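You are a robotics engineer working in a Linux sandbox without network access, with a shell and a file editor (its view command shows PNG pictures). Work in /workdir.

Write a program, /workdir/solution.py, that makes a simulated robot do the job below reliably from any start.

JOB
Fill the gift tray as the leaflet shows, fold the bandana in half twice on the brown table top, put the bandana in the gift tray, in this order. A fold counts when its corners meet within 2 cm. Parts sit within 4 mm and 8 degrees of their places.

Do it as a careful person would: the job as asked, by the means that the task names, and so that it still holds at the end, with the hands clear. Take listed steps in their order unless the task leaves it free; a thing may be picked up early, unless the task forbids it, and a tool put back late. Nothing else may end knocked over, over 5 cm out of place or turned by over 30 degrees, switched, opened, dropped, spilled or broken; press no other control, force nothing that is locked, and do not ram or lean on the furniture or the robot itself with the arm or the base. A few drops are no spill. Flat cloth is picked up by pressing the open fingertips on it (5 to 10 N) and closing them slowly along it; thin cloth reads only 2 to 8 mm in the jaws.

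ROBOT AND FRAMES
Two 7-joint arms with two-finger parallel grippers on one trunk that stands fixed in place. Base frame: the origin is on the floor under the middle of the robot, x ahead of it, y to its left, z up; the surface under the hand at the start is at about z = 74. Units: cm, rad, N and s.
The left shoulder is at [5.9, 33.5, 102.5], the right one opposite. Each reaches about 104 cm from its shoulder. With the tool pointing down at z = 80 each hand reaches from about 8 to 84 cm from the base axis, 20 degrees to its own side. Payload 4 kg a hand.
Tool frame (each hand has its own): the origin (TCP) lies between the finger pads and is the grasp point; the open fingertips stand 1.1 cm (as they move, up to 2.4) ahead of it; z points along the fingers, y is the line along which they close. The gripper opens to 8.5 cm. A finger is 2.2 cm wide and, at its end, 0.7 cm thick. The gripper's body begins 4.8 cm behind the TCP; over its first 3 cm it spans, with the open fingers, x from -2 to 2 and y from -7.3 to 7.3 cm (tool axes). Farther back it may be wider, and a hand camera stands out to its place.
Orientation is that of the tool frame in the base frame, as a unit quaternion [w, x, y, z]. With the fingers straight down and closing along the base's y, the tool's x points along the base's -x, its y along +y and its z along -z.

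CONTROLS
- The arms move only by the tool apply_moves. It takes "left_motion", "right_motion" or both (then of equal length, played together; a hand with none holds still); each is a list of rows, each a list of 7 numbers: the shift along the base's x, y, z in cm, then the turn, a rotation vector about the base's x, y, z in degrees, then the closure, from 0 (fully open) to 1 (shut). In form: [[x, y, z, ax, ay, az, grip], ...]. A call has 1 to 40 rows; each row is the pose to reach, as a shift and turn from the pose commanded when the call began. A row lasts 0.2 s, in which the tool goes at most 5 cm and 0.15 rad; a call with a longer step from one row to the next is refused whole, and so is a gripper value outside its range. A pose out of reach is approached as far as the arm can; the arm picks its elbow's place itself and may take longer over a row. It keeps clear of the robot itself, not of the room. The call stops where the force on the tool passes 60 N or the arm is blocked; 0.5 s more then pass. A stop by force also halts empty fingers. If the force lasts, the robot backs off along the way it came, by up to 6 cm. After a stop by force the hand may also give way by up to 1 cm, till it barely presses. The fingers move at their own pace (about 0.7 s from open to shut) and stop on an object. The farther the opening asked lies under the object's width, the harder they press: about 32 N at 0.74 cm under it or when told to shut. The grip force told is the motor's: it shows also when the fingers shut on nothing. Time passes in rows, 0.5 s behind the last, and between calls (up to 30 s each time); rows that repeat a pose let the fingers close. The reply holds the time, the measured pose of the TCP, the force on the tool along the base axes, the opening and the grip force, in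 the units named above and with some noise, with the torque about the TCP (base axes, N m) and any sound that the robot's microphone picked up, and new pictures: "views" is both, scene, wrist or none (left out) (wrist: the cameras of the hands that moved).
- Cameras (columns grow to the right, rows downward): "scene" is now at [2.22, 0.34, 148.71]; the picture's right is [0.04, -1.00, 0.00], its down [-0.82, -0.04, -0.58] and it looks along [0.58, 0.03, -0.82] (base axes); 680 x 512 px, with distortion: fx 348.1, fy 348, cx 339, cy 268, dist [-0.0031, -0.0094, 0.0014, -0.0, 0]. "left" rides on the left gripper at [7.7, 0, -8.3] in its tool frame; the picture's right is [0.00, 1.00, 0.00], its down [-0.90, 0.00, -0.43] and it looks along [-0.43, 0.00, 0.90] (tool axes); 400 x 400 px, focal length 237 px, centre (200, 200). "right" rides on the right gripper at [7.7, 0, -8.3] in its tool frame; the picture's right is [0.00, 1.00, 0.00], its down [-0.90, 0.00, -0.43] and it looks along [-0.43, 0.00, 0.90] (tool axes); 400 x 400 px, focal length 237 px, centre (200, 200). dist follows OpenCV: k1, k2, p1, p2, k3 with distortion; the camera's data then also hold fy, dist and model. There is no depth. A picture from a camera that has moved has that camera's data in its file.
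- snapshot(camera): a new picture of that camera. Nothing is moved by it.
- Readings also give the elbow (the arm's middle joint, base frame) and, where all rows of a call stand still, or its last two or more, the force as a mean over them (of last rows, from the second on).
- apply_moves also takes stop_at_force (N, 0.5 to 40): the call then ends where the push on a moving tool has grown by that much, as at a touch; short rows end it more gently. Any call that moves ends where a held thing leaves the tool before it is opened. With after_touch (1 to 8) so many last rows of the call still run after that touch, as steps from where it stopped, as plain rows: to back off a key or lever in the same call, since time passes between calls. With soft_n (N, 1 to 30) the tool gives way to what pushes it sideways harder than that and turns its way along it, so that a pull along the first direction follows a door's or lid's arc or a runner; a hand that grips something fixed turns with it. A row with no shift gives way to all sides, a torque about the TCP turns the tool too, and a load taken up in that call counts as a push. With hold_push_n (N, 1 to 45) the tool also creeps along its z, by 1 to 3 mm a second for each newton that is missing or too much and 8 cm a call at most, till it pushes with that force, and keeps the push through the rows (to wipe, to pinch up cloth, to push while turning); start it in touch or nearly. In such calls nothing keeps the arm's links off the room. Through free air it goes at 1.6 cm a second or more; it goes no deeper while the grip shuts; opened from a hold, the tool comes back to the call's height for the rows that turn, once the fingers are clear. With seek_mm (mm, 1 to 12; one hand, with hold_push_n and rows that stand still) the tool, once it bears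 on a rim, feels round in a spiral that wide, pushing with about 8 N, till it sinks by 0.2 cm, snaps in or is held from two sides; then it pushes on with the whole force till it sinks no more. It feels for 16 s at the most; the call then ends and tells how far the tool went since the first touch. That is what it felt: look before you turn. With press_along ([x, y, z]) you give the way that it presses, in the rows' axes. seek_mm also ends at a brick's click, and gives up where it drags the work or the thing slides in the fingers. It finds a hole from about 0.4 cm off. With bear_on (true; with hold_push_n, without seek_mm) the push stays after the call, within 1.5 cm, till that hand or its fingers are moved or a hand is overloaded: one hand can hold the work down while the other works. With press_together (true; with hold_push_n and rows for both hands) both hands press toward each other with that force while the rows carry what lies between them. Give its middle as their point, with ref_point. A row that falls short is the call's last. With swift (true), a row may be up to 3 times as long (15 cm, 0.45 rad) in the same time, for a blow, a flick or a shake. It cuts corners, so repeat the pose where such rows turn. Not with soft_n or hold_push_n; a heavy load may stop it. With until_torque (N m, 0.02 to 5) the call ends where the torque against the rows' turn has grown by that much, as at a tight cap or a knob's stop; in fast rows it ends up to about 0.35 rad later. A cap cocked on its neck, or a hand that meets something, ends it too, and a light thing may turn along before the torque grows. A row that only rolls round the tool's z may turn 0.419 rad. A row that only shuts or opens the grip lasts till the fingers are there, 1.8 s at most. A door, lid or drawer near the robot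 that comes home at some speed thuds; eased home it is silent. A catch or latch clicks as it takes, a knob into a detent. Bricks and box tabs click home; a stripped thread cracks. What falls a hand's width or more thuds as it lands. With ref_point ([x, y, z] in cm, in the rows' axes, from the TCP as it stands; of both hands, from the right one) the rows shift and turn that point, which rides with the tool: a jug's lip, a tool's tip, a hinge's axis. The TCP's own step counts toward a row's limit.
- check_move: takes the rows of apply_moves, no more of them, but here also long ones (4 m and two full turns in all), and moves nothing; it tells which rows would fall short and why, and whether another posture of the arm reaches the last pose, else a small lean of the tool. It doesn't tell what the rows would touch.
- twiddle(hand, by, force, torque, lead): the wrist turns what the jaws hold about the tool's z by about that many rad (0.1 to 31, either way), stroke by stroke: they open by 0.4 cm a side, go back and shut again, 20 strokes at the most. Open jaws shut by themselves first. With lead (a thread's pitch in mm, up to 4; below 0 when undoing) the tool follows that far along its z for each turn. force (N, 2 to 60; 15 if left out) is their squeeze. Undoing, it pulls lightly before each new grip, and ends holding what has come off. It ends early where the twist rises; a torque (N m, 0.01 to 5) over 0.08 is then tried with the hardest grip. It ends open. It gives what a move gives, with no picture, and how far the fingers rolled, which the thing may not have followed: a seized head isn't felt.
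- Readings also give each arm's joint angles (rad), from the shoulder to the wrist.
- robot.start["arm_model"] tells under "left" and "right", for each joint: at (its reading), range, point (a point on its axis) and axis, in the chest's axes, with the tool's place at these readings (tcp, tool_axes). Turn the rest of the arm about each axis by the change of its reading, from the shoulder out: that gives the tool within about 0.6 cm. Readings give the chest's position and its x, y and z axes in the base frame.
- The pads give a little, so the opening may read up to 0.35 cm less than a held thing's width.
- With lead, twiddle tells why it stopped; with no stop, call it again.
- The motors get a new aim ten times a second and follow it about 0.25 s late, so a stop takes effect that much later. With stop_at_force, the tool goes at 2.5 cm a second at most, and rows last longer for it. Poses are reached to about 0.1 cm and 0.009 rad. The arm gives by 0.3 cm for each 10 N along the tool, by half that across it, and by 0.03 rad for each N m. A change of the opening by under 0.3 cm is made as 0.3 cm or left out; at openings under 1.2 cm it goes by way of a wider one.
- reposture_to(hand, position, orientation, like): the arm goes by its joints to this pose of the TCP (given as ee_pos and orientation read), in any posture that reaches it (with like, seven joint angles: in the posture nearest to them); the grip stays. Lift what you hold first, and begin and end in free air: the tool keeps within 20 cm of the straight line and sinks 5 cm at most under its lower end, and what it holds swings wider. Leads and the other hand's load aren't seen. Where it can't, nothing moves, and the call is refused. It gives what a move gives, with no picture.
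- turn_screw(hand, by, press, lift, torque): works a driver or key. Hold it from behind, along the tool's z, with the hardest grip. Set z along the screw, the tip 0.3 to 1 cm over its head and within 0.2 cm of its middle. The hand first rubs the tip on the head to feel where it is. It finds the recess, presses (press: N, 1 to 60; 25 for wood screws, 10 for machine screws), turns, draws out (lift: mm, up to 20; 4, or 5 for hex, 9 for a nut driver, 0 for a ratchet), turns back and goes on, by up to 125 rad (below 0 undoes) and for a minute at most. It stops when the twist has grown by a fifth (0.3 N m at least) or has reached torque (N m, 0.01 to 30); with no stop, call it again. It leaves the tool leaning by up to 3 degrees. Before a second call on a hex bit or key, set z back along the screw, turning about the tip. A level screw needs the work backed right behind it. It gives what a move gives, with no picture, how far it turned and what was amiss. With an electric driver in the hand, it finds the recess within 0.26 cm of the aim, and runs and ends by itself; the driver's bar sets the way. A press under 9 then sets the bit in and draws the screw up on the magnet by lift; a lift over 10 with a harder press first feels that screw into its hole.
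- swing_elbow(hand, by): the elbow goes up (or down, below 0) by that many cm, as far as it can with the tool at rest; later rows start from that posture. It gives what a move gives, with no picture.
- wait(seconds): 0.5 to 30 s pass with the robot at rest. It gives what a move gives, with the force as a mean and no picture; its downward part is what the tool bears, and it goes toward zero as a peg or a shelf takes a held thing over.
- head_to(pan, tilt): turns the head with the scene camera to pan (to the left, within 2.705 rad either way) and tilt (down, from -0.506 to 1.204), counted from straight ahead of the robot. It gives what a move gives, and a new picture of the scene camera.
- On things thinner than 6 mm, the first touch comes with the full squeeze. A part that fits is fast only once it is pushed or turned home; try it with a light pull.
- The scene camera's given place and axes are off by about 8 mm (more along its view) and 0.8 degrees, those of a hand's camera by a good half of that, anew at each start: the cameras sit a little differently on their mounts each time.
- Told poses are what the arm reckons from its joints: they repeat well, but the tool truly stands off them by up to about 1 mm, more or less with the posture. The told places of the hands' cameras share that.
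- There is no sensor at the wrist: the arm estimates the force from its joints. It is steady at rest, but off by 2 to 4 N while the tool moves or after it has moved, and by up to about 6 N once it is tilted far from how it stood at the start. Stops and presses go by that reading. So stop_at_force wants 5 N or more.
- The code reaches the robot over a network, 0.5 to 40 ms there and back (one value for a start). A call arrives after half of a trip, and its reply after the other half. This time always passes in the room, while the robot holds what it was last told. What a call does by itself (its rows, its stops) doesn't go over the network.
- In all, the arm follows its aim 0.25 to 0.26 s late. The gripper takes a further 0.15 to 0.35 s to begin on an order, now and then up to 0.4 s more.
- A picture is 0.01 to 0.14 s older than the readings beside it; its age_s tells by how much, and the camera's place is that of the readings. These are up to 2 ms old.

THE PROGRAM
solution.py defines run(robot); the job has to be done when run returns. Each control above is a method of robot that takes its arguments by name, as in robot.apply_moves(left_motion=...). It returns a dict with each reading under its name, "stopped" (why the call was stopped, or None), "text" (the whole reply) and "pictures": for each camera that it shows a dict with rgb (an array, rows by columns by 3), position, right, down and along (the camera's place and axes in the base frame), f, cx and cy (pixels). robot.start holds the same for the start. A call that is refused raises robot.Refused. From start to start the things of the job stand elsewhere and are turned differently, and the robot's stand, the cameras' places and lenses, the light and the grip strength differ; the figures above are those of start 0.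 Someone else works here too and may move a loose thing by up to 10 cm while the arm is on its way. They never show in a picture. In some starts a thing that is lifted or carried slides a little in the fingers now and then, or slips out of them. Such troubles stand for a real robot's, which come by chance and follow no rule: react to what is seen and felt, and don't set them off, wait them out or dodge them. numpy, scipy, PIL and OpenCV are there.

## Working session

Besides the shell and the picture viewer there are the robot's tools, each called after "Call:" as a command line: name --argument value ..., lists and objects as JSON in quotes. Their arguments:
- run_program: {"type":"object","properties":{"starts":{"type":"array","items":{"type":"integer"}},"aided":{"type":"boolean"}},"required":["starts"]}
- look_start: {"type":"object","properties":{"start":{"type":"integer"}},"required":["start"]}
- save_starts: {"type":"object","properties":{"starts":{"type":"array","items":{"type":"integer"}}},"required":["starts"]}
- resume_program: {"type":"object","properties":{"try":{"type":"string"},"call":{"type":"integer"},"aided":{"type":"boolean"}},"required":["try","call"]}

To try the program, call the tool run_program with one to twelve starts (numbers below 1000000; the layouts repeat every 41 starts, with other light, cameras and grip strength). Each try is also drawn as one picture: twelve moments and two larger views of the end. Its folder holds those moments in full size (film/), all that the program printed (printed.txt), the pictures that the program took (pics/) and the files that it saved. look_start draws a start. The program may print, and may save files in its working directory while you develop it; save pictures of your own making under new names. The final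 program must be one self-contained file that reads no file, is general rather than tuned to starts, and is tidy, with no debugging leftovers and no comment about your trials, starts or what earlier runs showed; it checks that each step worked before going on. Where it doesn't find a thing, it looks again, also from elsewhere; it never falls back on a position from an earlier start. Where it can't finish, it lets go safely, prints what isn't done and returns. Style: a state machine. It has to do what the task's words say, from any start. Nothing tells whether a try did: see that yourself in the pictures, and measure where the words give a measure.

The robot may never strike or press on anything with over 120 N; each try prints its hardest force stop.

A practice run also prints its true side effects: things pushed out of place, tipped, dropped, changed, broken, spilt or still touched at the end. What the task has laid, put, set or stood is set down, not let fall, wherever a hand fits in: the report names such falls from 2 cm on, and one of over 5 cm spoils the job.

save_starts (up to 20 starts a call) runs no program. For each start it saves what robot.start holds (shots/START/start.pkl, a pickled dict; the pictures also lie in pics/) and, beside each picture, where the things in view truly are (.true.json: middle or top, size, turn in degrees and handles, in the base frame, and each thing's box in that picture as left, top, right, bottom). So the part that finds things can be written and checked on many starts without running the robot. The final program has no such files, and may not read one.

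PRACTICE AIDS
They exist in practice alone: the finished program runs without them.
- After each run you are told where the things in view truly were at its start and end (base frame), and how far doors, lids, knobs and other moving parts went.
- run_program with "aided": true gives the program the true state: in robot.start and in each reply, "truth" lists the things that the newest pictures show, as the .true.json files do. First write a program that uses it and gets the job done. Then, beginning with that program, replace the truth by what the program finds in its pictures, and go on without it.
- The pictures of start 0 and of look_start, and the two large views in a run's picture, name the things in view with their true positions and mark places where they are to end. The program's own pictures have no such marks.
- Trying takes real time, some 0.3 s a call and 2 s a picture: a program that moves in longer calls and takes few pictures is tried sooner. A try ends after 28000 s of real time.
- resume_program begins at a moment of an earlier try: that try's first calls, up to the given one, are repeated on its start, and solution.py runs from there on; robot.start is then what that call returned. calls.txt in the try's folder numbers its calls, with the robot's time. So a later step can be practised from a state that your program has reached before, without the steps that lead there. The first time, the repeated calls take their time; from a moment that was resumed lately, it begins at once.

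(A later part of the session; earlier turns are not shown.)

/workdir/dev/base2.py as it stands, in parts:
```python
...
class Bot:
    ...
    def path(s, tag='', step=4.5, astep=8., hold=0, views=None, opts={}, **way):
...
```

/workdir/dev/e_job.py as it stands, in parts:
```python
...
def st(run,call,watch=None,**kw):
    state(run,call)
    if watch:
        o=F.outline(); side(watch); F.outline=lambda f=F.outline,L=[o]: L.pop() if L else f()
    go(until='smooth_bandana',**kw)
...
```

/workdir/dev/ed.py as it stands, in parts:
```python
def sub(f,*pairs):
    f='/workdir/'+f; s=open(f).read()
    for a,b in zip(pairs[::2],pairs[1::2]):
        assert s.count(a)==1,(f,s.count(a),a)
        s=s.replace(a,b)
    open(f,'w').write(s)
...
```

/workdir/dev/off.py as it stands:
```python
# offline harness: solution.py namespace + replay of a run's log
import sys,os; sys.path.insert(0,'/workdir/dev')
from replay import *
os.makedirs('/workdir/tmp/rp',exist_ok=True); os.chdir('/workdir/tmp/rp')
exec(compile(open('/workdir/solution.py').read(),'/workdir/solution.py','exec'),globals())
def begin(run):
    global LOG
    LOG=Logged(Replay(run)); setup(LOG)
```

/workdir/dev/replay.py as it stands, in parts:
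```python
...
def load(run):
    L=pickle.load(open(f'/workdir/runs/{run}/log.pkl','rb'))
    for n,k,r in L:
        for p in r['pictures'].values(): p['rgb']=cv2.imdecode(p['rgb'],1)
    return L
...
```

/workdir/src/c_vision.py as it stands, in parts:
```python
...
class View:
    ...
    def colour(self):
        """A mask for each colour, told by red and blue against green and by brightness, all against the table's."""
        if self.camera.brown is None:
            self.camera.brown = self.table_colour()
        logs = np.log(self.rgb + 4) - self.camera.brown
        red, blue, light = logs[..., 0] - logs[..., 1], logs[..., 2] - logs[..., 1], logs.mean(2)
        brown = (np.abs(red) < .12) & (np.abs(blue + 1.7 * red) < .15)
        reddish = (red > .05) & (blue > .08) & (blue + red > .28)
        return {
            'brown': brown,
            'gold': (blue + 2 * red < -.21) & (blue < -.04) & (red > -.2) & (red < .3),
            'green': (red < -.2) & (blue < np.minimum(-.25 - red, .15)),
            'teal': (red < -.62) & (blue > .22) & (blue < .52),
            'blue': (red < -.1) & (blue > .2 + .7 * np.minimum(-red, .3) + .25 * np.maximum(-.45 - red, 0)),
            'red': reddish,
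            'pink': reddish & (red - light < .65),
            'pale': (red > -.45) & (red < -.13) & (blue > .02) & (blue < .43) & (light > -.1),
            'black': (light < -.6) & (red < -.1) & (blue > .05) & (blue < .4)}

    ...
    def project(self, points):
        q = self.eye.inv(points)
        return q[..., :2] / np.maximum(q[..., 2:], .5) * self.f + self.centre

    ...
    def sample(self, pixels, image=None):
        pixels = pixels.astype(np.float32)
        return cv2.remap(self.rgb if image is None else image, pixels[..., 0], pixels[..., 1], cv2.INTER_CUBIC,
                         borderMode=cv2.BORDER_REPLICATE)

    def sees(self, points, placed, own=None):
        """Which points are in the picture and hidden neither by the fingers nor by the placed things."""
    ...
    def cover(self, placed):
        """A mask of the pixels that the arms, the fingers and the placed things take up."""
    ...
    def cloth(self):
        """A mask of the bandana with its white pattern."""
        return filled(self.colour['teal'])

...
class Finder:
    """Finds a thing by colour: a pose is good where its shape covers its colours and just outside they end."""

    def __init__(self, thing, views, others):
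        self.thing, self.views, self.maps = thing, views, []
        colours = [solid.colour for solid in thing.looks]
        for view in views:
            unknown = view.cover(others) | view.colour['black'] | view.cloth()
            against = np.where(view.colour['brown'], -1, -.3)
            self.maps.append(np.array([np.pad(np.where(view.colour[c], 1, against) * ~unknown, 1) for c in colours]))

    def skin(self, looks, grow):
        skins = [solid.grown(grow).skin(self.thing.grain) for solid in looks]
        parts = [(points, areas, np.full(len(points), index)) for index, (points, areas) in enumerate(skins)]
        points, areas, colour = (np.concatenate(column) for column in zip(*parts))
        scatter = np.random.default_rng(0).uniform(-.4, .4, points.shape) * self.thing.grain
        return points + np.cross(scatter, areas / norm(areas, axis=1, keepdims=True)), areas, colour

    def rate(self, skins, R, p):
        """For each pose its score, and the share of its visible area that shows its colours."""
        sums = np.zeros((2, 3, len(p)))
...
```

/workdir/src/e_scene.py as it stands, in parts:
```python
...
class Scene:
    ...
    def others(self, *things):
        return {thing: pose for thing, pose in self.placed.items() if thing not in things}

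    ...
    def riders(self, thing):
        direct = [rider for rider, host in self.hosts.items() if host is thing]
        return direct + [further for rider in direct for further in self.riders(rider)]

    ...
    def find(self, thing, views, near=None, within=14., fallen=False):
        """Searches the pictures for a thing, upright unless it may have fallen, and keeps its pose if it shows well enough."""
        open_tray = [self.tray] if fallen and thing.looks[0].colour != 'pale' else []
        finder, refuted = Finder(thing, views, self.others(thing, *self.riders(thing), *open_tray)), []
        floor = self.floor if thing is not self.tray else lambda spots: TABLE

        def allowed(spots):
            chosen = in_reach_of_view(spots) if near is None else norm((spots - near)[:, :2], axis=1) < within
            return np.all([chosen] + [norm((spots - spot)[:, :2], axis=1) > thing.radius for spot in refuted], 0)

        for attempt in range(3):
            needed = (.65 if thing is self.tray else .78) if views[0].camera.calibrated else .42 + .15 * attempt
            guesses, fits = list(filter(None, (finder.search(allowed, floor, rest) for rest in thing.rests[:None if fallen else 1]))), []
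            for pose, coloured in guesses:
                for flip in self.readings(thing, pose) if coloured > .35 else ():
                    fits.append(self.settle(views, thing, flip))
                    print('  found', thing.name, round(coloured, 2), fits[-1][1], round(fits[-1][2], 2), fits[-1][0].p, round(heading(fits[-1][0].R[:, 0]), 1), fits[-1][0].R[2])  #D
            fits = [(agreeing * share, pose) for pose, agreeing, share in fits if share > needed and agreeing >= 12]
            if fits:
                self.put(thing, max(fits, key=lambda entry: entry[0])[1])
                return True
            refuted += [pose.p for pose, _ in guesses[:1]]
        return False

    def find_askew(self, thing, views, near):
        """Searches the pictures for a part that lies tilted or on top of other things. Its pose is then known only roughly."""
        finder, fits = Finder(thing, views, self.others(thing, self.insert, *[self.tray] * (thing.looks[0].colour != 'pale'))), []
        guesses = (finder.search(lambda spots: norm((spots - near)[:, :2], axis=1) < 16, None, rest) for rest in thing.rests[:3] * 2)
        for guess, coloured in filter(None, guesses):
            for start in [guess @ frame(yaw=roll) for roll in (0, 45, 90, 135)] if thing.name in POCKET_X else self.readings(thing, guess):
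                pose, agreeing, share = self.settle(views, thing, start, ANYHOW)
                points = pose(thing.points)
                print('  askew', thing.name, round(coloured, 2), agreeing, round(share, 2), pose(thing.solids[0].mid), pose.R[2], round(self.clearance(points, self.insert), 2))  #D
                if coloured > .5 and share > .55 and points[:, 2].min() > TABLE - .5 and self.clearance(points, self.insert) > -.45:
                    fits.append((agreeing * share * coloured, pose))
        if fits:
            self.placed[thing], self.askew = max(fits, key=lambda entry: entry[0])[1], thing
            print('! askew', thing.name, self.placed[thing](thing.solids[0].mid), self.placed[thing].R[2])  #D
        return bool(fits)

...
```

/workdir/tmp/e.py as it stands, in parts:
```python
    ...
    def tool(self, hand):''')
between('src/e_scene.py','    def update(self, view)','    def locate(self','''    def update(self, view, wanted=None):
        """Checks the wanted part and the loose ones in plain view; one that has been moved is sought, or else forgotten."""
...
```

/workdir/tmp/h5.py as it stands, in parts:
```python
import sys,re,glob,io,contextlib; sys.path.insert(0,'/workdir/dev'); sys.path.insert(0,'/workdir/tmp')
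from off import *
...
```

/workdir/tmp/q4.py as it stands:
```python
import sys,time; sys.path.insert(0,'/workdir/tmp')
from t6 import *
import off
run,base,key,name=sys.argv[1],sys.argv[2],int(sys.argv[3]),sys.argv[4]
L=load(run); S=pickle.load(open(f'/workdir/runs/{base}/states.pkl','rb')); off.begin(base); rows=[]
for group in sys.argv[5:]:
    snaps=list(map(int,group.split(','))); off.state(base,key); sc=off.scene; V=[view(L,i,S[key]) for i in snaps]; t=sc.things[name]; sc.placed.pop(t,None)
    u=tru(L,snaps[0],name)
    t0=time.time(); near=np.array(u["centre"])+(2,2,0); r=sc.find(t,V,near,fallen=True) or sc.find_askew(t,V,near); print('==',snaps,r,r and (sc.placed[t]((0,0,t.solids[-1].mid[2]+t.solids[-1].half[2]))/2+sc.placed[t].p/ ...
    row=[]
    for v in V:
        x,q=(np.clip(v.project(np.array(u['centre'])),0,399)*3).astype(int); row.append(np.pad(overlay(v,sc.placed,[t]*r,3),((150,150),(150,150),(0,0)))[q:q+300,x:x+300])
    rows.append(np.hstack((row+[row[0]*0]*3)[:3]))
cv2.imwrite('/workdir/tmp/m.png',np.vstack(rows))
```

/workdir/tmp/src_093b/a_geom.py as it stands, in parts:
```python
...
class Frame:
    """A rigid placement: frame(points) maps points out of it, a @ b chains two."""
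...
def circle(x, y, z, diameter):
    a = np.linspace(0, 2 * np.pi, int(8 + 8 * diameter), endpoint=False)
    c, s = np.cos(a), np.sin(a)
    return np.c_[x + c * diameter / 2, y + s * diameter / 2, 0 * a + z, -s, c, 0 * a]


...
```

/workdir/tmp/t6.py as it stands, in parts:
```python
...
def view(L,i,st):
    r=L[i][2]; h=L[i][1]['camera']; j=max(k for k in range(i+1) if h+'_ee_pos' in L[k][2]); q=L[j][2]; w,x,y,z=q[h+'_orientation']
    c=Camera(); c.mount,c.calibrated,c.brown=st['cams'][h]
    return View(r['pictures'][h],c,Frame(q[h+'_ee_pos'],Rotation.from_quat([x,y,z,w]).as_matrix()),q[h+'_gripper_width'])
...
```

View /workdir/tmp/m.png

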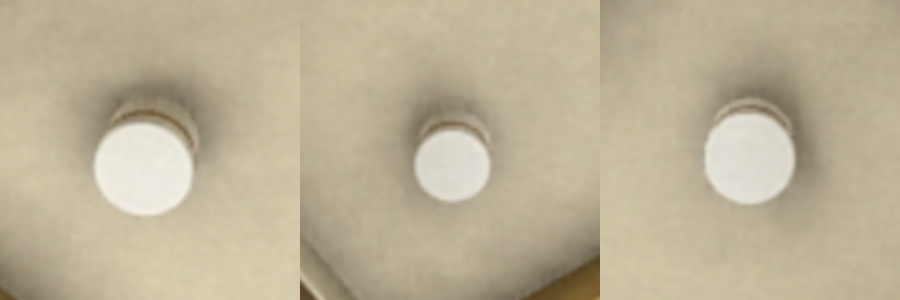

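```bash
cd /workdir && cat > tmp/g1.py <<'E'
import sys; sys.path.insert(0,'/workdir/tmp')
from t6 import *
run,base,key='123_start207','121_start207',134
L=load(run); S=pickle.load(open(f'/workdir/runs/{base}/states.pkl','rb')); rows=[]
for snaps in ((13,15,17),(30,32,35)):
    row=[];row2=[]
    for i in snaps:
        v=view(L,i,S[key]); row.append(np.clip(v.rgb,0,255).astype(np.uint8)[:,:,::-1])
        lg=np.log(v.rgb+4); s=np.sqrt(sum(cv2.Sobel(lg,-1,*d,scale=1/8)**2 for d in ((1,0),(0,1))).sum(2))
        row2.append(cv2.applyColorMap(np.clip(s/.05*255,0,255).astype(np.uint8),cv2.COLORMAP_JET))
    rows+= [np.hstack(row),np.hstack(row2)]
cv2.imwrite('/workdir/tmp/m2.png',np.vstack(rows))
E
python3 tmp/g1.py
```

```text
(no output)
```

View /workdir/tmp/m2.png

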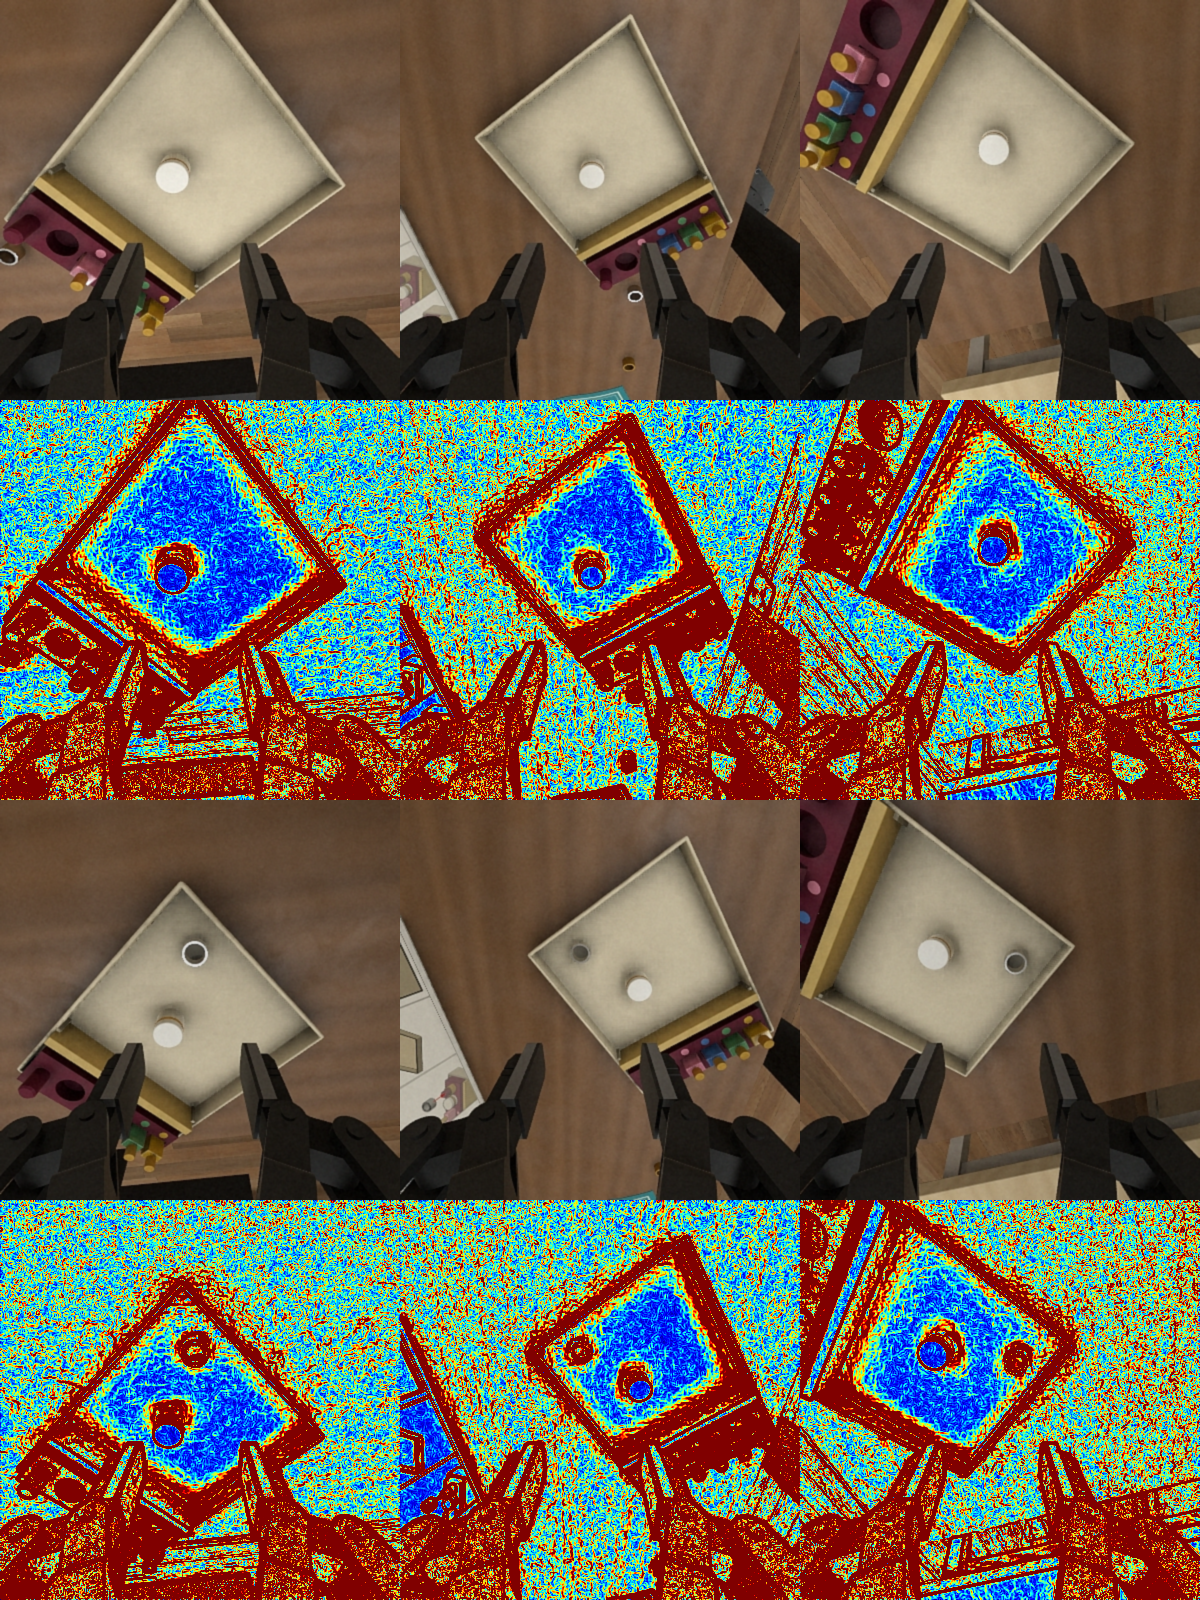

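```bash
cd /workdir && cat > tmp/g2.py <<'E'
import sys,glob; sys.path.insert(0,'/workdir/tmp')
from t6 import *
def tint(v,pts):
    px=v.project(pts); ok=v.sees(pts,{})
    if ok.mean()<.9: return None
    lg=np.log(v.sample(px[None])[0]+4)-v.camera.brown
    return np.c_[lg[:,0]-lg[:,1],lg[:,2]-lg[:,1],lg.mean(1)]
for run in sys.argv[1:]:
    L=load(run); S=pickle.load(open(f'/workdir/runs/{run}/states.pkl','rb')); k0=min(S); st=S[k0]; P_={n:Frame(*p) for n,p in st['placed'].items()}
    out={}
    for i in range(1,k0+1):
        if L[i][0]=='snapshot' and L[i][1]['camera']=='right':
            v=view(L,i,st)
            for n,pts in (('pot',circle(0,0,3.2,2)[:,:3]),('silver ring',circle(0,0,1.46,2.27)[:,:3]),('tray',np.array(list(itertools.product(range(-10,11),range(-13,14),[.4]))))):
                if n in P_:
                    t=tint(v,P_[n](pts))
                    if t is not None: out.setdefault(n,[]).append(np.quantile(t[:,1],.5 if n!='tray' else .98))
    print(run,{n:np.array(x) for n,x in out.items()})
E
python3 tmp/g2.py 121_start206 121_start207 121_start212 121_start213 121_start229 121_start230 121_start232 121_start237 112_start15 112_start16 112_start10 111_start99
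```

```text
121_start206 {'tray': array([0.19]), 'pot': array([0.3 , 0.29]), 'silver ring': array([0.33, 0.33, 0.33, 0.33])}
121_start207 {'silver ring': array([0.33, 0.34, 0.32, 0.32]), 'tray': array([0.2]), 'pot': array([0.3 , 0.29, 0.3 ])}
121_start212 {'tray': array([0.2]), 'pot': array([0.34, 0.33, 0.38, 0.34]), 'silver ring': array([0.26, 0.26])}
121_start213 {'tray': array([0.19]), 'pot': array([0.3, 0.3, 0.3]), 'silver ring': array([0.31, 0.31])}
121_start229 {'tray': array([0.19]), 'pot': array([0.31, 0.31, 0.31]), 'silver ring': array([0.32])}
121_start230 {'pot': array([0.33, 0.34]), 'tray': array([0.19]), 'silver ring': array([0.33, 0.32, 0.34])}
121_start232 {'pot': array([0.36, 0.36, 0.36]), 'tray': array([0.19]), 'silver ring': array([0.26, 0.27, 0.23])}
121_start237 {'tray': array([0.19]), 'pot': array([0.34, 0.32]), 'silver ring': array([0.21, 0.25])}
112_start15 {'tray': array([0.19]), 'pot': array([0.3]), 'silver ring': array([0.37, 0.34, 0.3 ])}
112_start16 {'tray': array([0.2]), 'pot': array([0.37, 0.37, 0.37]), 'silver ring': array([0.36, 0.36, 0.36])}
112_start10 {'tray': array([0.19]), 'silver ring': array([0.32, 0.32, 0.33]), 'pot': array([0.32, 0.33])}
111_start99 {'pot': array([0.27, 0.27, 0.27, 0.27]), 'tray': array([0.22]), 'silver ring': array([0.19, 0.15])}
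```

```bash
cd /workdir && cat > tmp/e1.py <<'E'
import sys; sys.path.insert(0,'/workdir/dev')
from ed import *
sub('src/c_vision.py',
"""        reddish = (red > .05) & (blue > .08) & (blue + red > .28)
""","""        reddish = (red > .05) & (blue > .08) & (blue + red > .28)
        pale = (red > -.45) & (red < -.13) & (blue > .02) & (blue < .43) & (light > -.1)
""",
"""            'pale': (red > -.45) & (red < -.13) & (blue > .02) & (blue < .43) & (light > -.1),
""","""            'pale': pale,
            'white': pale & (blue > .24),
""",
"""    \"\"\"Finds a thing by colour: a pose is good where its shape covers its colours and just outside they end.\"\"\"

    def __init__(self, thing, views, others):
        self.thing, self.views, self.maps = thing, views, []
        colours = [solid.colour for solid in thing.looks]
        for view in views:
            unknown = view.cover(others) | view.colour['black'] | view.cloth()
            against = np.where(view.colour['brown'], -1, -.3)
            self.maps.append(np.array([np.pad(np.where(view.colour[c], 1, against) * ~unknown, 1) for c in colours]))
""","""    \"\"\"Finds a thing by colour: a pose is good where its shape covers its colours and just outside they end.

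    It isn't sought where the others are, but for those that it may lie on; on the tray's cream only white counts as pale.\"\"\"

    def __init__(self, thing, views, others, below=()):
        self.thing, self.views, self.maps = thing, views, []
        for view in views:
            unknown = view.cover({other: others[other] for other in others if other not in below}) | view.colour['black'] | view.cloth()
            pale = np.where(view.cover({other: others[other] for other in below}), view.colour['white'], view.colour['pale'])
            masks, against = {**view.colour, 'pale': pale}, np.where(view.colour['brown'], -1, -.3)
            self.maps.append(np.array([np.pad(np.where(masks[solid.colour], 1, against) * ~unknown, 1) for solid in thing.looks]))
""")
sub('src/e_scene.py',
"""        open_tray = [self.tray] if fallen and thing.looks[0].colour != 'pale' else []
        finder, refuted = Finder(thing, views, self.others(thing, *self.riders(thing), *open_tray)), []
""","""        finder, refuted = Finder(thing, views, self.others(thing, *self.riders(thing)), [self.tray] * fallen), []
""",
"""        finder, fits = Finder(thing, views, self.others(thing, self.insert, *[self.tray] * (thing.looks[0].colour != 'pale'))), []
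""","""        finder, fits = Finder(thing, views, self.others(thing), self.others(thing).keys() & {self.tray, self.insert}), []
""")
E
python3 tmp/e1.py && sh dev/build.sh dev/e_job.py && python3 tmp/q4.py 123_start207 121_start207 134 pot 13,15,17 13 15 2>&1 | tail -12;  python3 tmp/q4.py 123_start207 121_start207 134 "silver ring" 30,32,35 30 32,35 2>&1 | tail -22;  python3 tmp/q4.py 123_start207 121_start207 134 "gold ring" 48,50,53 2>&1 | tail -32
```

```text
  found pot 0.97 33 1.0 [ 60.83 -38.97  74.4 ] -57.3 [0. 0. 1.]
  found pot 0.72 60 0.56 [ 59.21 -39.38  76.  ] -152.2 [-1.  0. -0.]
  found pot 0.72 68 0.52 [ 61.34 -39.82  76.  ] -45.3 [-1. -0. -0.]
  found pot 0.72 60 0.55 [ 61.55 -37.77  76.  ] 45.4 [-1. -0. -0.]
  found pot 0.72 55 0.44 [ 59.17 -37.31  76.  ] -50.8 [-1.  0.  0.]
== [13] True (array([ 60.83, -38.97,  76.05]), 0) [60.9, -39.1, 76.0] 0 1.0s
  found pot 0.97 33 1.0 [ 60.83 -38.98  74.4 ] -114.4 [-0.  0.  1.]
  found pot 0.69 56 0.54 [ 62.5  -37.89  76.  ] 13.3 [-1.  0. -0.]
  found pot 0.69 57 0.48 [ 59.65 -36.94  76.  ] 130.5 [-1. -0. -0.]
  found pot 0.69 63 0.57 [ 59.66 -39.15  76.  ] 28.6 [-1. -0.  0.]
  found pot 0.69 71 0.56 [ 61.71 -39.78  76.  ] -56.1 [-1. -0. -0.]
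== [15] True (array([ 60.83, -38.98,  76.05]), 0) [60.9, -39.1, 76.0] 0 0.8s
  found silver ring 0.65 148 0.97 [ 68.56 -43.19  74.4 ] 115.2 [ 0. -0.  1.]
  found silver ring 0.83 85 0.34 [ 59.44 -37.9   75.7 ] -34.1 [-1.  0.  0.]
  found silver ring 0.83 54 0.23 [ 59.55 -38.98  75.7 ] -113.9 [-1. -0. -0.]
  found silver ring 0.83 83 0.33 [ 60.65 -38.74  75.7 ] -32.9 [-1. -0. -0.]
  found silver ring 0.83 47 0.2 [ 60.18 -37.64  75.7 ] -112.5 [-1.  0.  0.]
== [30, 32, 35] True (array([ 68.56, -43.19,  75.15]), 0) [68.6, -43.3, 75.1] 0 1.8s
  found silver ring 0.88 51 1.0 [ 68.56 -43.19  74.4 ] 171.3 [-0.  0.  1.]
  found silver ring 0.97 35 0.4 [ 58.85 -38.89  75.7 ] 3.6 [-1. -0.  0.]
  found silver ring 0.97 43 0.49 [ 59.88 -39.72  75.7 ] 110.6 [-1.  0.  0.]
  found silver ring 0.97 35 0.4 [ 60.32 -38.67  75.7 ] 3.5 [-1.  0. -0.]
  found silver ring 0.97 44 0.51 [ 59.38 -38.33  75.7 ] 109.9 [-1. -0. -0.]
== [30] True (array([ 68.56, -43.19,  75.15]), 0) [68.6, -43.3, 75.1] 0 0.8s
  found silver ring 0.53 96 0.94 [ 68.55 -43.19  74.4 ] 27.4 [0. 0. 1.]
  found silver ring 0.84 42 0.26 [ 59.09 -38.64  75.7 ] -15.5 [-1. -0.  0.]
  found silver ring 0.84 71 0.43 [ 60.23 -39.16  75.7 ] -84.0 [-1. -0. -0.]
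  found silver ring 0.84 44 0.27 [ 60.53 -38.98  75.7 ] 164.5 [-1. -0.  0.]
  found silver ring 0.84 65 0.4 [ 60.21 -37.78  75.7 ] 118.7 [-1. -0. -0.]
== [32, 35] True (array([ 68.55, -43.19,  75.15]), 0) [68.6, -43.3, 75.1] 0 1.2s
  askew gold ring 0.86 103 0.99 [ 55.61 -26.59  77.93] [ 1.   -0.06 -0.  ] 0.86
  askew gold ring 0.86 113 0.61 [ 55.77 -26.07  78.78] [ 1.   -0.01  0.  ] 1.54
  askew gold ring 0.86 105 1.0 [ 55.62 -26.57  77.94] [ 1.   -0.06 -0.  ] 1.06
  askew gold ring 0.86 108 0.58 [ 55.85 -26.02  78.7 ] [ 1.    0.06 -0.06] 1.42
  askew gold ring 0.82 105 0.99 [ 55.61 -26.57  77.93] [-0.98  0.18 -0.  ] 1.04
  askew gold ring 0.82 109 0.63 [ 55.56 -26.08  78.67] [-0.98  0.19  0.02] 1.5
  askew gold ring 0.82 107 0.99 [ 55.62 -26.59  77.94] [-0.97  0.23 -0.  ] 0.85
  askew gold ring 0.82 108 0.59 [ 55.58 -26.08  78.7 ] [-0.97  0.23 -0.01] 1.56
  askew gold ring 0.82 111 0.99 [ 55.62 -26.6   77.96] [-1.    0.08  0.01] 0.85
  askew gold ring 0.82 134 0.57 [ 55.7  -25.94  79.05] [-0.91 -0.05  0.41] 1.66
  askew gold ring 0.82 111 0.99 [ 55.62 -26.57  77.95] [-1.   -0.01  0.  ] 1.08
  askew gold ring 0.82 140 0.63 [ 55.43 -26.27  79.05] [-0.96 -0.01  0.26] 1.32
  askew gold ring 0.83 107 0.99 [ 55.62 -26.59  77.94] [-0.98 -0.19  0.  ] 0.85
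  askew gold ring 0.83 76 0.61 [ 55.51 -26.57  78.19] [-0.97 -0.21 -0.12] 1.04
  askew gold ring 0.83 96 0.98 [ 55.64 -26.56  77.92] [-0.99 -0.16  0.01] 1.07
  askew gold ring 0.83 106 0.58 [ 55.52 -26.1   78.7 ] [-0.99 -0.14  0.05] 1.5
! askew gold ring [ 55.62 -26.57  77.94] [ 1.   -0.06 -0.  ]
== [48, 50, 53] True (array([ 55.62, -26.57,  77.94]), 90) [55.7, -26.7, 77.9] 90 5.2s
```

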